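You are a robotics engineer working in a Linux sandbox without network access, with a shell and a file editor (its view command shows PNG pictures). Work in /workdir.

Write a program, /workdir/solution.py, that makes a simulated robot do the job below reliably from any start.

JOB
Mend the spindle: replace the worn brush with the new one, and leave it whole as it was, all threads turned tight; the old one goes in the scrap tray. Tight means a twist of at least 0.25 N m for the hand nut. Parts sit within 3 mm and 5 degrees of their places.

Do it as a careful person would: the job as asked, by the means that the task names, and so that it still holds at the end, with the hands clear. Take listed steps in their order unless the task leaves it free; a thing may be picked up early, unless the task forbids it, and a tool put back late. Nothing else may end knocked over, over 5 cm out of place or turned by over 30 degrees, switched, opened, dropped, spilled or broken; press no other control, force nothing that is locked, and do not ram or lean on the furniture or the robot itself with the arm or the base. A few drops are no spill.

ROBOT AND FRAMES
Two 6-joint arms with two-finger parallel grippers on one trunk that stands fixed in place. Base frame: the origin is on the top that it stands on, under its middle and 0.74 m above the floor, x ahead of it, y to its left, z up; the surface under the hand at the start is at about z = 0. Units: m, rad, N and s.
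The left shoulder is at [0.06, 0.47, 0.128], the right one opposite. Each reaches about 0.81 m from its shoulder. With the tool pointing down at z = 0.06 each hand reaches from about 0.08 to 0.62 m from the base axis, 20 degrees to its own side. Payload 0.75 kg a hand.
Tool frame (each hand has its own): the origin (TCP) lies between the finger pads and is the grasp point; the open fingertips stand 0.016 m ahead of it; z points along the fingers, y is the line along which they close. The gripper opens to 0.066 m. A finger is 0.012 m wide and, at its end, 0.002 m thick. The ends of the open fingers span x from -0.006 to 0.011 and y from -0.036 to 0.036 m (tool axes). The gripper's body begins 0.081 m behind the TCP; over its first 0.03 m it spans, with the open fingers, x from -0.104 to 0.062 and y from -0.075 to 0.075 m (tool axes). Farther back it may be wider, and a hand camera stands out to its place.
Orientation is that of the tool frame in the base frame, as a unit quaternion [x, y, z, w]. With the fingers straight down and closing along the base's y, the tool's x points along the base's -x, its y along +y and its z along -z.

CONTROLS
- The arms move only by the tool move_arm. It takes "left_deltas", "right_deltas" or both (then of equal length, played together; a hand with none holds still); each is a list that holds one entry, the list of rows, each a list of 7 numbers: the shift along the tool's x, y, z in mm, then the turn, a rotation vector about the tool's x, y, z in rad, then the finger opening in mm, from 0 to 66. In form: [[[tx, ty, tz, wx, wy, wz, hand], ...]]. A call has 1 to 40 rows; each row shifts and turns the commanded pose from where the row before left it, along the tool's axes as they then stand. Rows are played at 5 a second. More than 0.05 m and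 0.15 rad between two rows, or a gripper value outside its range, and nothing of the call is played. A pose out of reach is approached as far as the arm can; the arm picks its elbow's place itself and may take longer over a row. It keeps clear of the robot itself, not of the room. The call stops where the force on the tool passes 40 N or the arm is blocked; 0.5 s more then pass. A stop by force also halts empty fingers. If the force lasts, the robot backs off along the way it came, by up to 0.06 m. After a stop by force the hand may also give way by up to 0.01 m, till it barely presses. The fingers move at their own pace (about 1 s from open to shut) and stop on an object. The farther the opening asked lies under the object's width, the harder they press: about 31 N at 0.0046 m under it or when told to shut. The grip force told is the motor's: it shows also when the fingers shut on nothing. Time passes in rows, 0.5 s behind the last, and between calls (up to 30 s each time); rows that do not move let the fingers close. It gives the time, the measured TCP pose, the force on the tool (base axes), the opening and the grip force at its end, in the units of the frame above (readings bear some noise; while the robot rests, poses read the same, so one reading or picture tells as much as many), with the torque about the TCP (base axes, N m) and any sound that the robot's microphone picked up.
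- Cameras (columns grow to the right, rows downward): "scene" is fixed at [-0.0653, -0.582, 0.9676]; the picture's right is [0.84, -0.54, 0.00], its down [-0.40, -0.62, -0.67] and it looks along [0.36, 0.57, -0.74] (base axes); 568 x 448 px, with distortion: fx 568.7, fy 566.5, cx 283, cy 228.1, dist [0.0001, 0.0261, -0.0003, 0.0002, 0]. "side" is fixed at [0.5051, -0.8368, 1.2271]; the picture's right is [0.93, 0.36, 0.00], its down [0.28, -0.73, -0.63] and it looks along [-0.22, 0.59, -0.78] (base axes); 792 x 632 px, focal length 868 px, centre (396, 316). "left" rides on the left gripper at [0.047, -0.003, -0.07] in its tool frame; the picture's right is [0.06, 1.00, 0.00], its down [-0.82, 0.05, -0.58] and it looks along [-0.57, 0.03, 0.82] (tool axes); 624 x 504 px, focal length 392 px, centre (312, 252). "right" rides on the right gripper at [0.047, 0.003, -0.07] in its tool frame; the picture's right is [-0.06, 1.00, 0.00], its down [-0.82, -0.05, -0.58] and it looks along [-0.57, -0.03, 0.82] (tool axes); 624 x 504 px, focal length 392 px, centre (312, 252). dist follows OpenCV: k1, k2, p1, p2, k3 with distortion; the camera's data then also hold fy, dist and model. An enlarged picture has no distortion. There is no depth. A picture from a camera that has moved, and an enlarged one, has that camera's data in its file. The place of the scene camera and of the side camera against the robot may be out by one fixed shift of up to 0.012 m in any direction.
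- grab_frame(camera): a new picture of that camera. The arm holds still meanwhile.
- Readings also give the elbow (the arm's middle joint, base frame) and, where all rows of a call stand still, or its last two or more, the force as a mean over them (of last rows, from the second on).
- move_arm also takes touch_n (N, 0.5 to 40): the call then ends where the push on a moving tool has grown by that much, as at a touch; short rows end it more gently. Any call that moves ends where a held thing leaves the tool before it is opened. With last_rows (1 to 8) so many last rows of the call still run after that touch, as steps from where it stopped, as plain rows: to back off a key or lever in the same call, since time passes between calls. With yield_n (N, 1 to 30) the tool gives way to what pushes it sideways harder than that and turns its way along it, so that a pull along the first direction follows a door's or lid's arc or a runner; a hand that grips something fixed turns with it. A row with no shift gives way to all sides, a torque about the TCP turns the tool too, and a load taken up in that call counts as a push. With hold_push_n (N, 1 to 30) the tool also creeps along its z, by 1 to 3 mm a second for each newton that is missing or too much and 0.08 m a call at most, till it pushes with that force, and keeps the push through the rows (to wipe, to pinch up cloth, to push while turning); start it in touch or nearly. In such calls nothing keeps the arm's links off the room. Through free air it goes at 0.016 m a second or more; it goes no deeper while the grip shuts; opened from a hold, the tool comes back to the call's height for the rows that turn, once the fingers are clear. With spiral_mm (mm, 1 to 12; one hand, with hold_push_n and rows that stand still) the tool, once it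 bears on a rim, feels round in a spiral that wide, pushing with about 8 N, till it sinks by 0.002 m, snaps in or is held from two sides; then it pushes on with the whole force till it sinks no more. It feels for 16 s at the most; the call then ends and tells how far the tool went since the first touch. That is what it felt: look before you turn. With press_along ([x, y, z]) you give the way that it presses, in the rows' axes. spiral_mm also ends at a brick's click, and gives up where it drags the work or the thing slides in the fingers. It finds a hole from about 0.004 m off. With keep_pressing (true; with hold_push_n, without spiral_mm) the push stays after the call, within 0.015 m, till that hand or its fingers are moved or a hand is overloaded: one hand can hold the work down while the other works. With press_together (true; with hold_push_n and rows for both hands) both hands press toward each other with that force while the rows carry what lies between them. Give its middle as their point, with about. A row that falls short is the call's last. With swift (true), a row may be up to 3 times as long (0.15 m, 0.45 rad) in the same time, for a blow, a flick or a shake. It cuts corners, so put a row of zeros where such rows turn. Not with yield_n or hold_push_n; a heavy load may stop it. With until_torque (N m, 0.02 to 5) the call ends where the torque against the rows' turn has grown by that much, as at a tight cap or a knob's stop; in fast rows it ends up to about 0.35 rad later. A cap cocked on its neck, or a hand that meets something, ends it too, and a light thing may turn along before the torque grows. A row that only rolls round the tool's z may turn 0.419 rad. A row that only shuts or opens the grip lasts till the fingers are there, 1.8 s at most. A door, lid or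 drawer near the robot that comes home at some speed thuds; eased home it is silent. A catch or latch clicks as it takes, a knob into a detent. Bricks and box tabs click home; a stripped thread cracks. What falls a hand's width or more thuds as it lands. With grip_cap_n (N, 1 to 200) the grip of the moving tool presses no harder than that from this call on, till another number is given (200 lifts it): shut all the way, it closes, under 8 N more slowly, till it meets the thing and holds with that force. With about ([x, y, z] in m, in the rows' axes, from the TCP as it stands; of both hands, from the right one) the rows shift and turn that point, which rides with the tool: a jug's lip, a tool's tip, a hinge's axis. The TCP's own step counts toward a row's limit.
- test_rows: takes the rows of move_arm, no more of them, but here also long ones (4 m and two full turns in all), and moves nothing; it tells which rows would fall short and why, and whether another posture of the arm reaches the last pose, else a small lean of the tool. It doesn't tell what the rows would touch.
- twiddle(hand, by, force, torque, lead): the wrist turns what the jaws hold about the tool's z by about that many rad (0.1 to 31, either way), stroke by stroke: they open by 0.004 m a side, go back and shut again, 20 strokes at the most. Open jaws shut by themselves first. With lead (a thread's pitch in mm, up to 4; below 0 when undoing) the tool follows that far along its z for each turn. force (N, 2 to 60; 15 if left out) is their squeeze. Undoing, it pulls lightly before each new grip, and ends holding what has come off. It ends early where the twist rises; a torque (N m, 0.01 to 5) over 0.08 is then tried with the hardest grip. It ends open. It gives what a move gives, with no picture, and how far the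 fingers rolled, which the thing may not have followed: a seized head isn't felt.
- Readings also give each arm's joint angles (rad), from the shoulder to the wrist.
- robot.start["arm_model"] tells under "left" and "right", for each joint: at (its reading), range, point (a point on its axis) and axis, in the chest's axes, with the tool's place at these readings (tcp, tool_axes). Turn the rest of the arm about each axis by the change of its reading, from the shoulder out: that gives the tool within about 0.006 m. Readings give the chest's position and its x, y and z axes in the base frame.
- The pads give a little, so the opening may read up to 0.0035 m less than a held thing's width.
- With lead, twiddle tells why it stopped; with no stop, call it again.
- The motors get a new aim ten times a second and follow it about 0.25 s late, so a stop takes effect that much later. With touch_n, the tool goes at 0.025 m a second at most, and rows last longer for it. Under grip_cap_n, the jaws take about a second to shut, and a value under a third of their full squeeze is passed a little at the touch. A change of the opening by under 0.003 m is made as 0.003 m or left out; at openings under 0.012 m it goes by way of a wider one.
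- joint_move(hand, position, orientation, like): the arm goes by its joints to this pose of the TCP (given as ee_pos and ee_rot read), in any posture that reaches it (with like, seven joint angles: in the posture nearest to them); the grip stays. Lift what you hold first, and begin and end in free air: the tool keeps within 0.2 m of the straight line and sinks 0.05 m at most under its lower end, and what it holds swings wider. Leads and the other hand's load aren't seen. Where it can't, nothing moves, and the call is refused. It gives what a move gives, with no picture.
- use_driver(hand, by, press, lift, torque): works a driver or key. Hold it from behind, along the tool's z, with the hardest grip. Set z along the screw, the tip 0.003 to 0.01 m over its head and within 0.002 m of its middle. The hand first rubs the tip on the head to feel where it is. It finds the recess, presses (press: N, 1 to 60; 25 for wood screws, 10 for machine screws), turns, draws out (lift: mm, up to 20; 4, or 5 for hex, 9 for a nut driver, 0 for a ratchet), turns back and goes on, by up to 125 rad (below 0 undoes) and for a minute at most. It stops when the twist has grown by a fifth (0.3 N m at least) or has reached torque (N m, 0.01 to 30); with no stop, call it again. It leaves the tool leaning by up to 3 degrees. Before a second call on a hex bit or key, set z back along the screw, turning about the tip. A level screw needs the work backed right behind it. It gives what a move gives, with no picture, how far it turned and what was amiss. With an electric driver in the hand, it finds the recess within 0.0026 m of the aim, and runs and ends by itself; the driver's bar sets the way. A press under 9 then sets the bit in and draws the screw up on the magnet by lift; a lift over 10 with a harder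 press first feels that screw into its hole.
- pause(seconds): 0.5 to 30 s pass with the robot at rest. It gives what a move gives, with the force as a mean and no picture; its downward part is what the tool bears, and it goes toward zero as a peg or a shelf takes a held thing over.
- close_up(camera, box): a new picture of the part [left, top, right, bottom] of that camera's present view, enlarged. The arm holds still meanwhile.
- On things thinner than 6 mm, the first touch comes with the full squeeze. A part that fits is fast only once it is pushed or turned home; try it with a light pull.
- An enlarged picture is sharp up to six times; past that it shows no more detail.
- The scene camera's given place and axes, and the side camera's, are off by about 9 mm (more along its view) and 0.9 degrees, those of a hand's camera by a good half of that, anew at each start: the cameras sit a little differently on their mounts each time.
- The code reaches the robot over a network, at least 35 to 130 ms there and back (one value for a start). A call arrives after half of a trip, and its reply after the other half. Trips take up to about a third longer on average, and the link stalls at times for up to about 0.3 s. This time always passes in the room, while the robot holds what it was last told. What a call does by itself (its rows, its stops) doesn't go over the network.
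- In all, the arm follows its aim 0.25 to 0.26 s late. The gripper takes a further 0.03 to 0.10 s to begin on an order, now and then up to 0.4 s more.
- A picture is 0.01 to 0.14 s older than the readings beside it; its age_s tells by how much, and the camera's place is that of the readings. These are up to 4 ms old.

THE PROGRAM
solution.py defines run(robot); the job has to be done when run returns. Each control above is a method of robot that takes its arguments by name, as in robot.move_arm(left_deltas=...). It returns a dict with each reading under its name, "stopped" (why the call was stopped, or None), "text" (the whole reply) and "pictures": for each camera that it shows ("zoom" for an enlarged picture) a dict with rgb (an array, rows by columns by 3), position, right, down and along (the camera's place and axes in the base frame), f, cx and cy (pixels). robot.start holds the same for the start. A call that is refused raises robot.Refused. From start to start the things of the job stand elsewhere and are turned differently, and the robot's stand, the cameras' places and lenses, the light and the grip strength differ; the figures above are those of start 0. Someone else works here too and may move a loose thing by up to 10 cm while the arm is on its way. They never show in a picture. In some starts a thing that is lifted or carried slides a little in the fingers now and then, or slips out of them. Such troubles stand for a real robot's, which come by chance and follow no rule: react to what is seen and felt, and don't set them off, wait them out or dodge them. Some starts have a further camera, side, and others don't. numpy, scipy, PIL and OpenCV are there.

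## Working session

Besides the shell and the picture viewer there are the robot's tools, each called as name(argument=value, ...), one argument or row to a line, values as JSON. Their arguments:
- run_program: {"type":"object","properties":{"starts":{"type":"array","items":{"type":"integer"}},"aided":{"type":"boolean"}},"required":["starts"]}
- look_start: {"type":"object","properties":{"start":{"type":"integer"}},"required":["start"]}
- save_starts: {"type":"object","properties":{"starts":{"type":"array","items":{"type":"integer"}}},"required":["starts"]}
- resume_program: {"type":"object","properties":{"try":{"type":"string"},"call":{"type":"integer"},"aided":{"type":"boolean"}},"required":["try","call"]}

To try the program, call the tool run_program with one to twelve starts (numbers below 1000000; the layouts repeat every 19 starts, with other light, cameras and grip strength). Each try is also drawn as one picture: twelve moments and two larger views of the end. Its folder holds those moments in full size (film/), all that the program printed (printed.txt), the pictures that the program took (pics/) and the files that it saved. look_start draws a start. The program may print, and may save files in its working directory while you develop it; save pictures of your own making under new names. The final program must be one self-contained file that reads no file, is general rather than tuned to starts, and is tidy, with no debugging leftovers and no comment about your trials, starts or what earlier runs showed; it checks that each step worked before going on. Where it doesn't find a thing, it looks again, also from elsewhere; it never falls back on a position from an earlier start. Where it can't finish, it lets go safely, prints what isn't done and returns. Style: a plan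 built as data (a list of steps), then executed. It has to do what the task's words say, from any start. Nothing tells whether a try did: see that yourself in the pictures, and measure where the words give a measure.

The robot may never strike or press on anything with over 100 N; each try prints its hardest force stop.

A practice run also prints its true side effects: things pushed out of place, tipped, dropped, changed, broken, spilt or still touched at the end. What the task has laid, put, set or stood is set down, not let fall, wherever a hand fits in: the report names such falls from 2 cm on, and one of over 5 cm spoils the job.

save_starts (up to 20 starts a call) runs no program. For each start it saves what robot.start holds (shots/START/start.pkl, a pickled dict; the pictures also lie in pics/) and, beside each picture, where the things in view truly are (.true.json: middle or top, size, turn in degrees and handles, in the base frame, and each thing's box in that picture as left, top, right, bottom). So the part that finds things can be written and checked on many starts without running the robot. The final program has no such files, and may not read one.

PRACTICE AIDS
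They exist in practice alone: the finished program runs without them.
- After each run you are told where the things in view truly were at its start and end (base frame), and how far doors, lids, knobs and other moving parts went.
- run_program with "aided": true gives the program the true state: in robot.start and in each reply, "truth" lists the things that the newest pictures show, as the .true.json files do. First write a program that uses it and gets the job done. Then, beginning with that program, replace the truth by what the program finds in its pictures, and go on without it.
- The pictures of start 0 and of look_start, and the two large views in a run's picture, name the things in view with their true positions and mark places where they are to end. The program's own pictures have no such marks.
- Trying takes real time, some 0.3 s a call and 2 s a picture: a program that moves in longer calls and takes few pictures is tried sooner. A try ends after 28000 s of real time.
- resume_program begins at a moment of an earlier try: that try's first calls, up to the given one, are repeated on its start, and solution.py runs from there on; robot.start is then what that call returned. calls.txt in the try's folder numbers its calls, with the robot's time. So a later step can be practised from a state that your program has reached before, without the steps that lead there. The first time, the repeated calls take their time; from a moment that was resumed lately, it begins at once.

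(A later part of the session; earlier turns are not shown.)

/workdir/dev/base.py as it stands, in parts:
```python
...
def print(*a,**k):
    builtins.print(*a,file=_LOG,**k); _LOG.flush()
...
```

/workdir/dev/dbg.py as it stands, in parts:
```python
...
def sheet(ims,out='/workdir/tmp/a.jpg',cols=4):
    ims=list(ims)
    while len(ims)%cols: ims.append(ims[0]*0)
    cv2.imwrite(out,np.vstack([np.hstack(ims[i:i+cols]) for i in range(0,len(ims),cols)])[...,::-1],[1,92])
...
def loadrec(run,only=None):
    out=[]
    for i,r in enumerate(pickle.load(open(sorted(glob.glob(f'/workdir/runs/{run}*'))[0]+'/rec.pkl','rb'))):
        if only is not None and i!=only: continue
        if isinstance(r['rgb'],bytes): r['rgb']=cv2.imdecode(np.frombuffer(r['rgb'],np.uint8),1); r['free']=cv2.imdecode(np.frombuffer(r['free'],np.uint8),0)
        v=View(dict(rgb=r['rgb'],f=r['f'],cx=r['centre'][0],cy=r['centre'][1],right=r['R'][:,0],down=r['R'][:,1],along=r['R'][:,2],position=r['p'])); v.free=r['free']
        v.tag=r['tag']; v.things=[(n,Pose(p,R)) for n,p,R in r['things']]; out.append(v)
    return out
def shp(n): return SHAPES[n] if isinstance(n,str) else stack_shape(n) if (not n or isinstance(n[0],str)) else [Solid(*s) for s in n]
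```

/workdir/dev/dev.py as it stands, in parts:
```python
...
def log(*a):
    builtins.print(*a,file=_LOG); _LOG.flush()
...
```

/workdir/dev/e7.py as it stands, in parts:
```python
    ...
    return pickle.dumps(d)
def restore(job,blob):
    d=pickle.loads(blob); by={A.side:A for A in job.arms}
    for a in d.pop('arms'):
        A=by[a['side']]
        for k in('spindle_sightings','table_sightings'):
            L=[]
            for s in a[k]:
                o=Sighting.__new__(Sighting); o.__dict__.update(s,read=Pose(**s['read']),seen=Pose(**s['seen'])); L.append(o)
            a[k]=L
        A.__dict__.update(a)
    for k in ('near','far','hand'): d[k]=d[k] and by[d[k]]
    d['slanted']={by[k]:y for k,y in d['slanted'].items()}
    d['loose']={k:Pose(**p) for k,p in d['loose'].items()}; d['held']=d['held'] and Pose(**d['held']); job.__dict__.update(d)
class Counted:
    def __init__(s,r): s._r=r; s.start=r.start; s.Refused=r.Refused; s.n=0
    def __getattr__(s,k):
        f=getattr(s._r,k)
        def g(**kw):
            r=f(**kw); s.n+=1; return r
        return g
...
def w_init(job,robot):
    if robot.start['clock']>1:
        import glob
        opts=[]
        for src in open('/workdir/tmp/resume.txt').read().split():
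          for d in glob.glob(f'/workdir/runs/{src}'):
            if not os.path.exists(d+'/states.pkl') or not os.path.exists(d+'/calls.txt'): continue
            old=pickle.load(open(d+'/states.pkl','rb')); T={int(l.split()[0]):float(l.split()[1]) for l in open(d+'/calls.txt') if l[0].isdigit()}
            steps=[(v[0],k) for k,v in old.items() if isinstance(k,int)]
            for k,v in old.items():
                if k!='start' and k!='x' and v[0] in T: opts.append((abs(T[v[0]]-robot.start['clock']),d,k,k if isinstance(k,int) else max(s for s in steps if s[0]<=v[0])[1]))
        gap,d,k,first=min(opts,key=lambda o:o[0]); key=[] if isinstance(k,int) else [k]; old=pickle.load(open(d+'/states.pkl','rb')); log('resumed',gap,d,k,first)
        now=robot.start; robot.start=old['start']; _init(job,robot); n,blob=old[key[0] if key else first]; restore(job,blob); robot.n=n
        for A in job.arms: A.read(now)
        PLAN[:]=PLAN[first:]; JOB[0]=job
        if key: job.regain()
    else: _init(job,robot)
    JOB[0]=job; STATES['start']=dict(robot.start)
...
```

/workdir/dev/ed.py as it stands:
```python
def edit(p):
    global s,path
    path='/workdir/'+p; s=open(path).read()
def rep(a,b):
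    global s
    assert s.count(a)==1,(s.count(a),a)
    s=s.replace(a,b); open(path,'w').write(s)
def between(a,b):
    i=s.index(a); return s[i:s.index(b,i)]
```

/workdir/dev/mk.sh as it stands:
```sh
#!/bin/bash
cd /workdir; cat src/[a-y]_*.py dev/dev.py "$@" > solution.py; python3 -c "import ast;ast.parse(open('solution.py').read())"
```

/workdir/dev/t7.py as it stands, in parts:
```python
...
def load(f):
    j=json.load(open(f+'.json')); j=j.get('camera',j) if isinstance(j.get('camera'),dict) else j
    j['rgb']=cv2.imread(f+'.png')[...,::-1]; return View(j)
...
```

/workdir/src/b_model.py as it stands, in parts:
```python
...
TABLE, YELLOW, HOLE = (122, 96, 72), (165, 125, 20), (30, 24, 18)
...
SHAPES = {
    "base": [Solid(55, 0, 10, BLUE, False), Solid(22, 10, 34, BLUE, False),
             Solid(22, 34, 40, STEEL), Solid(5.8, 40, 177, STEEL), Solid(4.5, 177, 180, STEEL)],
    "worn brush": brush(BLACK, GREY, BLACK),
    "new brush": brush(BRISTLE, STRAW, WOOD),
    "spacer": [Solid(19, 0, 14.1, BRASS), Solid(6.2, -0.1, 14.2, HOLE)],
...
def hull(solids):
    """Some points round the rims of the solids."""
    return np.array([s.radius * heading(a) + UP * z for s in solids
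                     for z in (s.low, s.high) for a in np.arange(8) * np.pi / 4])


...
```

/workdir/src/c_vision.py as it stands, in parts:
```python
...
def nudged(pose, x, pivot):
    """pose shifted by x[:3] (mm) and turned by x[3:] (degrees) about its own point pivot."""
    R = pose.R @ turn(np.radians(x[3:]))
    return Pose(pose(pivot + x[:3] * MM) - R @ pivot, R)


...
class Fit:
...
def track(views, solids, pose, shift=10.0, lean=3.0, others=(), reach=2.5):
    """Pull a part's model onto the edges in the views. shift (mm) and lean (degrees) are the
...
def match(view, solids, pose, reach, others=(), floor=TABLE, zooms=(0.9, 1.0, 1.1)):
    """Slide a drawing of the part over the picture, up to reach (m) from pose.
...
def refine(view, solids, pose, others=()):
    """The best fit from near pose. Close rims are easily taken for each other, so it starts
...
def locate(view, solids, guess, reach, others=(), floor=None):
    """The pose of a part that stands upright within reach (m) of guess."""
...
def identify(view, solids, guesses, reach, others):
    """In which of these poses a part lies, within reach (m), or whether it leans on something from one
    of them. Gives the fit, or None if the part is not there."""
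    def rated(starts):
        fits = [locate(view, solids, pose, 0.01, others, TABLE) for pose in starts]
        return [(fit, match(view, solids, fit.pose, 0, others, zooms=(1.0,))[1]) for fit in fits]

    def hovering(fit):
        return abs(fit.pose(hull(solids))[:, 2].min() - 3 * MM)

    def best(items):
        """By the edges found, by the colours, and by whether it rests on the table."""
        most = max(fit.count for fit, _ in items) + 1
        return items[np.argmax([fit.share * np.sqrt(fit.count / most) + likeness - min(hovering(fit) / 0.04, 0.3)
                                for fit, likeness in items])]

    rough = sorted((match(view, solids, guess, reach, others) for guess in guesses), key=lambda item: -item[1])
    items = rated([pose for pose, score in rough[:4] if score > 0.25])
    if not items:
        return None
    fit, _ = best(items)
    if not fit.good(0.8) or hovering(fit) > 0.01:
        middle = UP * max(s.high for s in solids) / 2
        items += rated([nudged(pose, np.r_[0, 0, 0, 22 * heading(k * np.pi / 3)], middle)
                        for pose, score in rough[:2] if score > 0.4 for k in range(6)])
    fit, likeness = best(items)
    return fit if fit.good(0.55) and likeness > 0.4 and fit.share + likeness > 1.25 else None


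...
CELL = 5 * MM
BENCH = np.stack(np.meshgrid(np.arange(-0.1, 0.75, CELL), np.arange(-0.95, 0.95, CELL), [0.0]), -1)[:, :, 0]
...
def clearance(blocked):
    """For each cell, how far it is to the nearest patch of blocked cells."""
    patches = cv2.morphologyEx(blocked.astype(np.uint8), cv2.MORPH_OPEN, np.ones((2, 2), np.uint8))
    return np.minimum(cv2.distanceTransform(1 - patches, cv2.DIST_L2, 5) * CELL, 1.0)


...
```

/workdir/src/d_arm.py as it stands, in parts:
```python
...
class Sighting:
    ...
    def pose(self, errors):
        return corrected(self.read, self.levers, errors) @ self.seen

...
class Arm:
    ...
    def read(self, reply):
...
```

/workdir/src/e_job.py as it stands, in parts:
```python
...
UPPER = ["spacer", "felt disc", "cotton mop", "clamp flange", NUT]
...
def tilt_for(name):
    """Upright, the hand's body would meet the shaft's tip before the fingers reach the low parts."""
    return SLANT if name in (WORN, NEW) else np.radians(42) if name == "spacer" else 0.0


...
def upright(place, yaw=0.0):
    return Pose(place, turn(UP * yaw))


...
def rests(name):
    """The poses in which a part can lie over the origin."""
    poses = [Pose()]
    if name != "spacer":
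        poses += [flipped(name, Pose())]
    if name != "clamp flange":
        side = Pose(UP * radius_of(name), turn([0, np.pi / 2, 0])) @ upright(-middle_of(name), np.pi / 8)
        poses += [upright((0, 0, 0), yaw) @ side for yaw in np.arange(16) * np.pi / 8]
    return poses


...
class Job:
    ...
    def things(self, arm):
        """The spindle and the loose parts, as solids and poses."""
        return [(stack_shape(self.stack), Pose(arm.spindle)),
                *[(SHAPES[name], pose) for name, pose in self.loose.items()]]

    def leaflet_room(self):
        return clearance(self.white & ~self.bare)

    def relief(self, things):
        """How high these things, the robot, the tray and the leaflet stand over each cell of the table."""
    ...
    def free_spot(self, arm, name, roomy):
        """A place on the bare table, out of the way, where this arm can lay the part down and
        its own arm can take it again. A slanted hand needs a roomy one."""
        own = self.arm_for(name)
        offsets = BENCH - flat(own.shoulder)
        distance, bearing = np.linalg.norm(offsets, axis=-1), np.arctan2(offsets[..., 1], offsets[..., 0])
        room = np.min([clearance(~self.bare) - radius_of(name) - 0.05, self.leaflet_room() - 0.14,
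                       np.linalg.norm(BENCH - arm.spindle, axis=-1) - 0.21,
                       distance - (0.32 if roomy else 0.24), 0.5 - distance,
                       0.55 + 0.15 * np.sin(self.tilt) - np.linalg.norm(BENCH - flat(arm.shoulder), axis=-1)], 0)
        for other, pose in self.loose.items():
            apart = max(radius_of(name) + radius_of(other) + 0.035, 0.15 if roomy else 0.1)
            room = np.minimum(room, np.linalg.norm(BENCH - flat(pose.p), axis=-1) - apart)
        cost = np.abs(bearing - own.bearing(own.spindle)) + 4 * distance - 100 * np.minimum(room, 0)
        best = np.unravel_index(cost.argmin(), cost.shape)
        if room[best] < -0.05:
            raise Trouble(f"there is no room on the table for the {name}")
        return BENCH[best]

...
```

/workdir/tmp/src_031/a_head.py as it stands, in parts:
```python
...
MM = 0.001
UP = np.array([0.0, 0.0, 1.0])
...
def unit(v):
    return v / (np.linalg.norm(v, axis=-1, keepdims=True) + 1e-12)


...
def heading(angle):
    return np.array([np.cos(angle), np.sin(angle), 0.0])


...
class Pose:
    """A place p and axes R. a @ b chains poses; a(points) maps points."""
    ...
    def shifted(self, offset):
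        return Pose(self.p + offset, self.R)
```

```bash
cd /workdir && cat > tmp/q.py <<'EOF'
exec(open('/workdir/dev/dbg.py').read())
v=loadrec('032_start20',32)[0]; others=[(shp(n),p) for n,p in v.things[1:]]; name='spacer'; solids=SHAPES[name]; place=np.array([405.6,667.2,0])/1000
rough=sorted((match(v,solids,g.shifted(place),0.04,others) for g in rests(name)),key=lambda i:-i[1])
mid=UP*0.007
for p,s in rough[:6]: print('rough',p(mid)*1000,p.axis,round(s,2))
for p,s in rough[:1]:
  for k in range(6):
    q=nudged(p,np.r_[0,0,0,22*heading(k*np.pi/3)],mid)
    f=locate(v,solids,q,0.01,others,TABLE); print(k,q.axis,'->',f.pose(mid)*1000,f.pose.axis,round(f.share,2),f.count,round(match(v,solids,f.pose,0,others,zooms=(1.0,))[1],2))
    f=locate(v,solids,q,0.01,(),None); print('      alone ->',f.pose(mid)*1000,f.pose.axis,round(f.share,2),f.count,round(match(v,solids,f.pose,0,others,zooms=(1.0,))[1],2))
    q2,sc=match(v,solids,q.shifted(unit(q(mid)-v.pose.p)*(q(mid)[2]-0.022)),0.02,others,zooms=(1.0,)); f=refine(v,solids,track([v],solids,q2,10,15,others,5).pose,others); print('      fixed ->',round(sc,2),f.pose(mid)*1000,f.pose.axis,round(f.share,2),f.count,round(match(v,solids,f.pose,0,others,zooms=(1.0,))[1],2))
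EOF
timeout 300 python3 tmp/q.py; grep -n -B12 -A8 "63.7$" runs/028_start11/log.txt | sed 's/  */ /g; s/\[ /[/g; s/ sp=.*//' | cut -c1-170
```

```text
rough [410.24 677.75 -17.68] [ 0.92 -0.38  0.  ] 0.62
rough [406.93 682.05 -17.96] [ 0.71 -0.71  0.  ] 0.62
rough [407.11 682.13 -18.13] [-0.71  0.71  0.  ] 0.62
rough [411.03 678.73 -17.89] [-0.92  0.38  0.  ] 0.6
rough [407.68 668.74  20.82] [0.71 0.71 0.  ] 0.58
rough [408.28 668.68  19.92] [-0.71 -0.71  0.  ] 0.58
0 [ 0.72 -0.67 -0.14] -> [409.95 675.02 -19.4 ] [ 0.84 -0.46 -0.28] 0.74 35 0.44
      alone -> [388.72 632.57  17.2 ] [ 0.57 -0.78 -0.25] 0.11 17 0.25
      fixed -> 0.28 [411.84 691.81  11.84] [ 0.81 -0.57  0.15] 0.25 36 0.1
1 [ 0.84 -0.4  -0.37] -> [415.64 679.25 -35.49] [ 0.84 -0.44 -0.3 ] 0.72 34 0.43
      alone -> [ 451.48  718.95 -140.01] [ 0.81 -0.58 -0.09] 0.25 38 0.35
      fixed -> 0.31 [403.92 680.34  -3.63] [ 0.21 -0.84 -0.5 ] 0.35 33 0.37
2 [ 0.97 -0.08 -0.23] -> [405.76 665.8    7.53] [0.94 0.19 0.28] 0.51 31 0.2
      alone -> [367.5  624.75 115.79] [0.99 0.05 0.13] 0.33 53 0.08
      fixed -> 0.33 [407.31 681.58   6.39] [ 0.86 -0.41 -0.32] 0.28 28 0.22
3 [ 0.99 -0.04  0.14] -> [406.1  676.95 -18.01] [ 0.8  -0.58  0.17] 0.68 32 0.51
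      alone -> [429.72 658.21 -99.24] [0.95 0.11 0.3 ] 0.3 49 -1.0
      fixed -> 0.33 [404.77 682.07  10.99] [ 0.84 -0.53  0.13] 0.41 34 0.37
4 [ 0.88 -0.31  0.37] -> [405.65 665.57   8.2 ] [0.94 0.2  0.29] 0.48 30 0.19
      alone -> [ 434.73  715.9  -176.69] [ 0.62 -0.5   0.61] 0.29 41 0.67
      fixed -> 0.31 [417.07 657.65  19.76] [ 0.85 -0.46  0.24] 0.29 22 0.28
5 [ 0.74 -0.63  0.23] -> [407.13 678.79 -23.28] [ 0.83 -0.55  0.11] 0.85 41 0.53
      alone -> [ 435.56  715.44 -176.51] [ 0.66 -0.52  0.55] 0.3 42 0.68
      fixed -> 0.3 [427.06 674.8   33.81] [ 0.73 -0.65  0.19] 0.3 26 0.07
205- L turn_over t=627 p=[90. 156.8 40. ] F=[-2. 2. 2.] Tz=-0.03 o=65.8 q=[1.95 0.9 -1.19] miss [1.4 -0.5 -0. ] 0.3
206- L turn_over t=628 p=[82.9 143.3 41.1] F=[-1. 2. 2.] Tz=-0.10 o=65.8 q=[2.01 0.88 -1.19] miss [0.2 -0.3 1.1] 0.4
207- L turn_over grip t=630 p=[83. 142.6 40.8] F=[-1. 2. 1.] Tz=-0.08 o=3.2 q=[2.02 0.88 -1.19] 
208- L turn_over t=632 p=[82.5 144. 100.9] F=[1. 0. -4.] Tz=-0.06 o=3.2 q=[1.72 0.78 -0.77] miss [-0.5 1.4 0.1] 0.4
209- L turn_over t=634 p=[81.7 144.2 289.9] F=[0. -1. -3.] Tz=0.05 o=3.2 q=[0.98 0.98 0.3 ] miss [-0.8 0.1 -0.1] 0.2
210- L travel t=638 p=[76.6 219.6 299.1] F=[-0. 3. -4.] Tz=-0.02 o=3.2 q=[0. 1.83 0.01] miss [1. -1. -0.9] 0.2
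211- L travel t=643 p=[76.9 173.9 55.8] F=[0. -0. 2.] Tz=-0.01 o=3.2 q=[-0.02 -0.64 -1.55] miss [-1.6 0.5 1.8] 0.6
212- L turn_over t=644 p=[80. 173.2 33.9] F=[1. -1. 2.] Tz=-0.05 o=3.2 q=[0.02 -0.81 -1.57] miss [1.5 -0.3 -0.1] 0.5
213- L turn_over grip t=646 p=[80. 174. 32.2] F=[0. -1. -1.] Tz=0.01 o=29.3 q=[0.02 -0.8 -1.57] 
214- L turn_over t=647 p=[78. 205.7 55.6] F=[2. -4. -4.] Tz=-0.01 o=29.1 q=[0.03 -0.64 -1.58] miss [0.4 -2.7 3. ] 1.0
215- L turn_over grip t=649 p=[77.6 205.5 55.8] F=[-1. -0. 1.] Tz=0.04 o=65.9 q=[0.02 -0.64 -1.57] 
216- GRIP clamp flange up=1 at [80. 150. 0.] axis [0. 0. 1.] -> left yaw-b -1.20 tilt 0 None cost 1.3
217: L travel t=651 p=[78. 207. 125.9] F=[-0. -1. -3.] Tz=0.10 o=65.9 q=[0.23 -0.03 -1.79] miss [-20.1 48.6 25.9] 63.7
218- #26 see_loose share=0.83 n=207 p=[80. 141.9 1.4] d=[-0. -8.1 1.4] lean=[-0.75 0.35]
219- L grasp t=652 p=[78.6 206.9 126.1] F=[-0. 1. -4.] Tz=0.04 o=65.9 q=[0.23 -0.02 -1.8 ] miss [1.1 65.2 78.5] 63.5
220- L grasp t=653 p=[79. 206.7 125.9] F=[-0. 3. -1.] Tz=-0.04 o=65.9 q=[0.23 -0.02 -1.79] miss [1.5 65. 93.3] 63.5
221- L grasp t=654 p=[82. 204.5 124.4] F=[-0. 2. -2.] Tz=0.03 o=65.9 q=[0.23 0. -1.79] miss [4.5 62.8 99.8] 61.8
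222- L grasp settle t=658 p=[78.5 142.7 21.9] F=[0. 5. -0.] Tz=-0.04 o=65.9 q=[-0. 0.9 -1.19] miss [1. 1. -0.7] 0.3
223- L grasp settle t=659 p=[78.1 141. 22.8] F=[-0. 2. 0.] Tz=0.02 o=65.9 q=[-0.01 0.9 -1.18] miss [0.6 -0.7 0.3] 0.3
224- L close_on grip t=660 p=[77.9 141. 22.8] F=[0. 2. -0.] Tz=-0.04 o=30.9 q=[-0. 0.9 -1.18] 
225- L take_from_table* t=661 p=[79.3 141.9 39.3] F=[0. -0. -4.] Tz=-0.01 o=30.9 q=[-0. 1.03 -1.18] miss [-0.3 0. -1.2] 0.1
```

```bash
cd /workdir && cat > tmp/p.py <<'EOF'
exec(open('/workdir/dev/ed.py').read())
edit('src/c_vision.py')
rep(between('''    def hovering(fit):''','''    items = rated([pose for pose, score in rough[:4]'''),'''    def doubt(pose):
        """A part is likelier to rest on the table than over or under it."""
        return min(abs(pose(hull(solids))[:, 2].min() - 3 * MM) / 0.04, 0.3)

    def best(items):
        """By the edges found, by the colours, and by how it rests."""
        most = max(fit.count for fit, _ in items) + 1
        return items[np.argmax([fit.share * np.sqrt(fit.count / most) + likeness - doubt(fit.pose)
                                for fit, likeness in items])]

    rough = sorted((match(view, solids, guess, reach, others) for guess in guesses),
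                   key=lambda item: doubt(item[0]) / 3 - item[1])
''')
rep("hovering(fit) > 0.01","doubt(fit.pose) > 0.25")
edit('src/e_job.py')
rep('''        poses += [upright((0, 0, 0), yaw) @ side for yaw in np.arange(16) * np.pi / 8]''','''        poses += [upright((0, 0, 0), k * np.pi / 8) @ side for k in range(8 if name == "spacer" else 16)]''')
EOF
python3 tmp/p.py; (timeout 560 python3 dev/t8.py '032_*' '023_*' | cut -c1-120)
```

```text
98 53
032_start12 #43 felt d ([225, 204, 16], 0) -> [216. 203.  18.] 0 share 0.86 n 346 like 0.94 5s
032_start13 #58 hand n ([279, 360, 11], 0) -> [273. 360.  14.] 0 share 0.99 n 158 like 0.79 4s
032_start15 #14 hand n ([196, 167, 16], 165) -> [198. 166.  21.] 162 share 0.85 n 208 like 0.78 4s
032_start15 #25 hand n ([-6, 161, 11], 180) -> [ -2. 161.  14.] 180 share 0.84 n 214 like 0.80 5s
032_start15 #54 spacer ([-51, 131, 19], 90) -> [-46. 135.  25.] 90 share 0.86 n 136 like 0.70 4s
032_start15 #68 spacer ([-106, 58, 173], 90) -> [-105.   63.   27.] 90 share 0.80 n 125 like 0.67 14s
032_start16 #14 hand n ([291, 289, 11], 0) -> [287. 285.  15.] 0 share 1.00 n 158 like 0.78 4s
032_start16 #59 cotton ([346, 446, 28], 15) -> [343. 441.  31.] 15 share 0.81 n 341 like 0.94 5s
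032_start16 #61 cotton ([346, 446, 28], 15) -> [344. 441.  28.] 15 share 0.78 n 319 like 0.94 17s
032_start17 #14 hand n ([209, 282, 11], 0) -> [205. 279.  15.] 0 share 0.98 n 158 like 0.71 4s
032_start18 #14 hand n ([299, 484, 11], 0) -> [299. 486.  15.] 0 share 1.00 n 161 like 0.77 4s
032_start18 #28 cotton ([255, 470, 16], 0) -> [255. 473.  19.] 1 share 1.00 n 256 like 0.90 5s
032_start19 #39 felt d ([277, 359, 27], 14) -> [276. 355.  30.] 14 share 0.85 n 341 like 0.95 4s
032_start19 #41 felt d ([277, 359, 27], 14) -> [277. 355.  26.] 14 share 0.82 n 330 like 0.95 5s
032_start20 #26 spacer ([183, 266, 7], 0) -> [181. 268.  18.] 9 share 0.98 n 120 like 0.91 4s
032_start20 #32 spacer ([416, 673, 19], 122) -> [412. 673.  22.] 58 share 0.82 n 113 like 0.69 3s
032_start21 #35 new br ([215, 58, 18], 173) -> [218.  55.  29.] 172 share 0.82 n 133 like 0.75 5s
032_start21 #37 new br ([215, 58, 18], 173) -> [219.  54.  19.] 173 share 0.92 n 146 like 0.75 4s
032_start21 #53 cotton ([264, 444, 28], 15) -> [261. 444.  31.] 14 share 0.85 n 315 like 0.90 5s
032_start21 #55 cotton ([264, 444, 28], 15) -> [262. 444.  27.] 14 share 0.83 n 277 like 0.93 5s
032_start21 #67 hand n ([299, 401, 11], 0) -> [296. 401.  14.] 0 share 0.97 n 156 like 0.79 3s
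032_start22 #23 felt d ([237, 229, 45], 42) -> [231. 225.  39.] 138 share 0.85 n 250 like 0.94 6s
032_start22 #25 felt d ([237, 229, 45], 42) -> [227. 231.  45.] 42 share 0.90 n 205 like 0.86 17s
032_start22 #44 felt d ([290, 581, 16], 0) -> [276. 582.  19.] 0 share 0.82 n 308 like 0.98 5s
032_start22 #74 hand n ([449, 354, 11], 180) -> [435. 360.  14.] 180 share 0.90 n 221 like 0.85 4s
023_start0 #20 hand n ([294, 417, 11], 0) -> [294. 414.  14.] 0 share 0.96 n 154 like 0.80 4s
023_start0 #51 new br ([228, 8, 27], 13) -> [227.   9.  35.] 13 share 0.81 n 191 like 0.66 5s
023_start1 #20 hand n ([196, -74, 11], 180) -> [196. -72.  14.] 179 share 0.81 n 210 like 0.74 4s
023_start1 #38 clamp  ([97, 202, 9], 0) -> [ 97. 203.  12.] 0 share 0.86 n 200 like 0.85 1s
023_start1 #48 felt d ([-101, 109, 16], 0) -> [-99. 111.  17.] 0 share 0.86 n 348 like 0.93 5s
023_start1 #60 new br ([141, -83, 16], 0) -> [137. -86.  25.] 0 share 0.93 n 208 like 0.77 5s
023_start11 #30 hand n ([272, 277, 11], 0) -> [277. 277.  14.] 0 share 0.81 n 136 like 0.76 4s
023_start11 #46 hand n ([178, 268, 11], 0) -> [184. 267.  14.] 0 share 0.85 n 140 like 0.72 4s
023_start11 #105 clamp  ([62, 297, 9], 0) -> [ 69. 298.  14.] 1 share 0.98 n 127 like 0.86 1s
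023_start11 #118 hand n ([295, 466, 11], 0) -> [298. 465.  13.] 0 share 0.96 n 153 like 0.80 3s
023_start2 #41 spacer ([443, 559, 7], 0) -> [437. 558.  18.] 1 share 0.95 n 157 like 0.86 3s
023_start2 #65 clamp  ([113, 245, 9], 0) -> [111. 247.  14.] 1 share 0.77 n 164 like 0.93 11s
023_start3 #25 hand n ([478, 170, 19], 90) -> [468. 176.  23.] 90 share 0.94 n 203 like 0.70 4s
023_start3 #38 hand n ([339, 336, 11], 0) -> [327. 339.  15.] 0 share 1.00 n 158 like 0.79 4s
023_start6 #20 hand n ([206, 279, 11], 0) -> [214. 281.  15.] 0 share 0.97 n 156 like 0.73 4s
023_start6 #33 clamp  ([278, 558, 9], 0) -> [285. 560.  12.] 0 share 0.86 n 189 like 0.93 1s
023_start6 #43 felt d ([289, 507, 26], 12) -> [295. 509.  28.] 12 share 0.86 n 326 like 0.97 5s
023_start6 #88 cotton ([231, 222, 45], 44) -> [239. 225.  48.] 44 share 0.98 n 275 like 0.88 16s
023_start7 #34 hand n ([265, 289, 19], 90) -> [266. 293.  24.] 90 share 0.97 n 174 like 0.81 4s
023_start7 #44 hand n ([265, 289, 19], 90) -> [247. 320.  14.] 0 share 1.00 n 160 like 0.75 4s
023_start7 #56 hand n ([278, 348, 11], 180) -> [278. 352.  14.] 180 share 0.88 n 233 like 0.87 4s
023_start7 #68 hand n ([278, 348, 11], 180) -> [279. 369.  15.] 180 share 0.91 n 225 like 0.87 4s
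023_start7 #80 hand n ([162, 198, 19], 90) -> [164. 202.  23.] 90 share 0.98 n 171 like 0.77 3s
023_start7 #129 spacer ([379, 148, 7], 0) -> [377. 157.  18.] 1 share 0.96 n 158 like 0.86 4s
023_start7 #158 hand n ([239, 306, 11], 0) -> [238. 312.  14.] 0 share 0.98 n 157 like 0.74 4s
023_start8 #61 spacer ([181, 233, 7], 180) -> [190. 235.  12.] 16 share 0.80 n 122 like 0.87 4s
023_start8 #86 hand n ([266, 361, 11], 0) -> [272. 362.  14.] 0 share 0.99 n 159 like 0.77 4s
023_start9 #36 worn b ([237, 52, 24], 11) -> [257.  69.  35.] 11 share 0.92 n 196 like 0.55 5s
032_start22 #71 hand n ([290, 581, 16], 0) -> [361. 345.  19.] 90 share 0.95 n 205 like 0.74 3s
```

```bash
cd /workdir && cat > tmp/q.py <<'EOF'
exec(open('/workdir/dev/dbg.py').read())
import types
src=open('/workdir/dev/e7.py').read(); exec(src[src.index('def restore'):src.index('class Counted')])
def fit_mount(s,m): return m,1
ims=[]
for d in sorted(glob.glob('runs/031_*')+glob.glob('runs/022_start4[3-9]'),key=lambda d:int(d.split('start')[1])%19):
    S=pickle.load(open(d+'/states.pkl','rb')); job=Job(types.SimpleNamespace(start=S['start'])); restore(job,S[1][1])
    out=[]
    for n in reversed(UPPER):
        job.tilt=tilt_for(n); p=job.free_spot(job.near,n,job.tilt); job.loose[n]=Pose(p); out.append(np.round(p[:2]*100).astype(int))
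    print(int(d.split('start')[1])%19,np.round(job.near.spindle[:2]*100),*out)
    im=np.zeros((*BENCH.shape[:2],3),np.uint8); im[job.bare]=(120,95,70); h=job.relief(job.things(job.near)); im[h>0]=(60,120,255); im[h>0.25]=255
    im[np.linalg.norm(BENCH-job.loose['spacer'].p,axis=-1)<0.02]=(255,200,0)
    im=np.ascontiguousarray(im.transpose(1,0,2)[::-1,::-1][:,:300]); cv2.putText(im,str(int(d.split('start')[1])%19),(3,14),0,0.5,(255,255,0)); ims.append(im)
sheet(ims,cols=5)
EOF
python3 tmp/q.py
```

```text
0 [28. 20.] [30 41] [29 57] [22 66] [36 67] [20  1]
1 [23. 15.] [27 60] [25 35] [37 64] [20 68] [51 68]
2 [23. 20.] [30 40] [30 50] [40 41] [20 -1] [44 56]
3 [27. 15.] [28 37] [30 47] [38 39] [28 58] [44 53]
4 [23. 21.] [30 41] [30 51] [40 43] [25 62] [44 58]
5 [27. 20.] [30 41] [30 51] [25 62] [41 56] [37 71]
6 [29. 15.] [27 36] [29 56] [22 66] [39 62] [33 76]
7 [28. 11.] [25 32] [30 41] [36 31] [30 52] [45 43]
8 [29. 15.] [28 36] [30 46] [42 45] [28 58] [43 60]
9 [30. 16.] [29 38] [30 48] [27 59] [40 54] [39 69]
10 [18. 15.] [28 34] [30 54] [24 64] [40 60] [35 74]
11 [29. 20.] [30 47] [28 57] [40 52] [22 67] [40 67]
12 [27. 10.] [24 31] [29 39] [35 29] [30 51] [44 41]
13 [27. 15.] [28 36] [30 46] [38 38] [28 58] [44 52]
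14 [27. 14.] [28 36] [30 46] [28 57] [42 47] [43 62]
15 [23. 10.] [24 31] [30 53] [24 64] [40 58] [36 73]
16 [27. 14.] [30 42] [30 52] [40 45] [25 62] [43 60]
17 [28. 15.] [28 36] [30 46] [42 45] [28 58] [43 60]
18 [28. 15.] [30 49] [27 59] [40 53] [25 35] [40 68]
```

View /workdir/tmp/a.jpg

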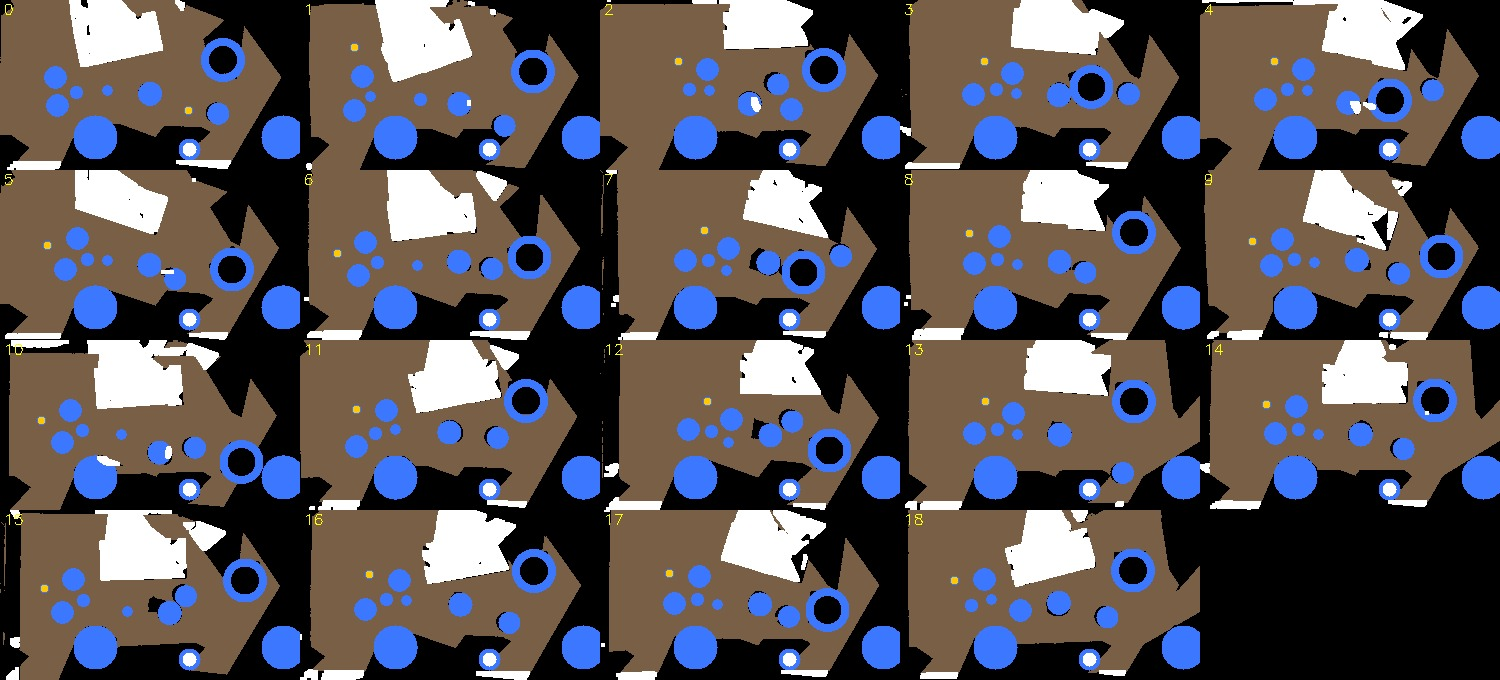

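```bash
cd /workdir && cat > tmp/p.py <<'EOF'
exec(open('/workdir/dev/ed.py').read())
edit('src/e_job.py')
rep('''        return clearance(self.white & ~self.bare)
''','''        """For each cell, how far it is to a large white patch."""
        _, labels = cv2.connectedComponents(np.uint8(self.white & ~self.bare))
        return clearance((labels > 0) & (np.bincount(labels.ravel())[labels] * CELL ** 2 > 0.005))
''')
rep('''                       np.linalg.norm(BENCH - arm.spindle, axis=-1) - 0.21,
''','''                       np.linalg.norm(BENCH - arm.spindle, axis=-1) - 0.21, BENCH[..., 0] - 0.13,
''')
EOF
python3 tmp/p.py; python3 tmp/q.py | head -6; sed -i 's/^SEED=.*/SEED=1/' dev/e10.py; dev/mk.sh dev/e7.py dev/e10.py
cat > dev/ent.py <<'EOF'
import glob,re,numpy as np,collections,sys
by=collections.defaultdict(list)
for d in sorted(sum((glob.glob('/workdir/runs/'+r) for r in sys.argv[1:]),[])):
    L=open(d+'/log.txt').read().split('\n'); n=0
    for i,l in enumerate(L):
        if l.startswith('=='): step=l.split('(')[0][5:].strip(); n=0
        if ' enters' in l and ' enters' not in L[i+1]:
            if 'draw_off' in L[i+1]: n+=1
            elif 'bear_down' in L[i+1]: by[step].append(n); n=0
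for k,v in by.items(): print(k,sorted(collections.Counter(v).items()))
EOF
python3 dev/ent.py '032_*'
```

```text
0 [28. 20.] [30 41] [29 57] [22 66] [36 67] [20  1]
1 [23. 15.] [27 60] [25 35] [37 64] [20 68] [51 68]
2 [23. 20.] [30 40] [30 50] [40 41] [20 -1] [44 56]
3 [27. 15.] [28 37] [30 47] [38 39] [28 58] [44 53]
4 [23. 21.] [30 41] [30 51] [40 43] [25 62] [44 58]
5 [27. 20.] [30 41] [30 51] [25 62] [41 56] [37 71]
put on the new brush [(0, 8), (1, 1)]
put on the spacer [(0, 8), (2, 1)]
put on the felt disc [(0, 9)]
put on the cotton mop [(0, 9)]
put on the clamp flange [(0, 9)]
start the hand nut on its thread [(0, 7), (1, 2)]
```

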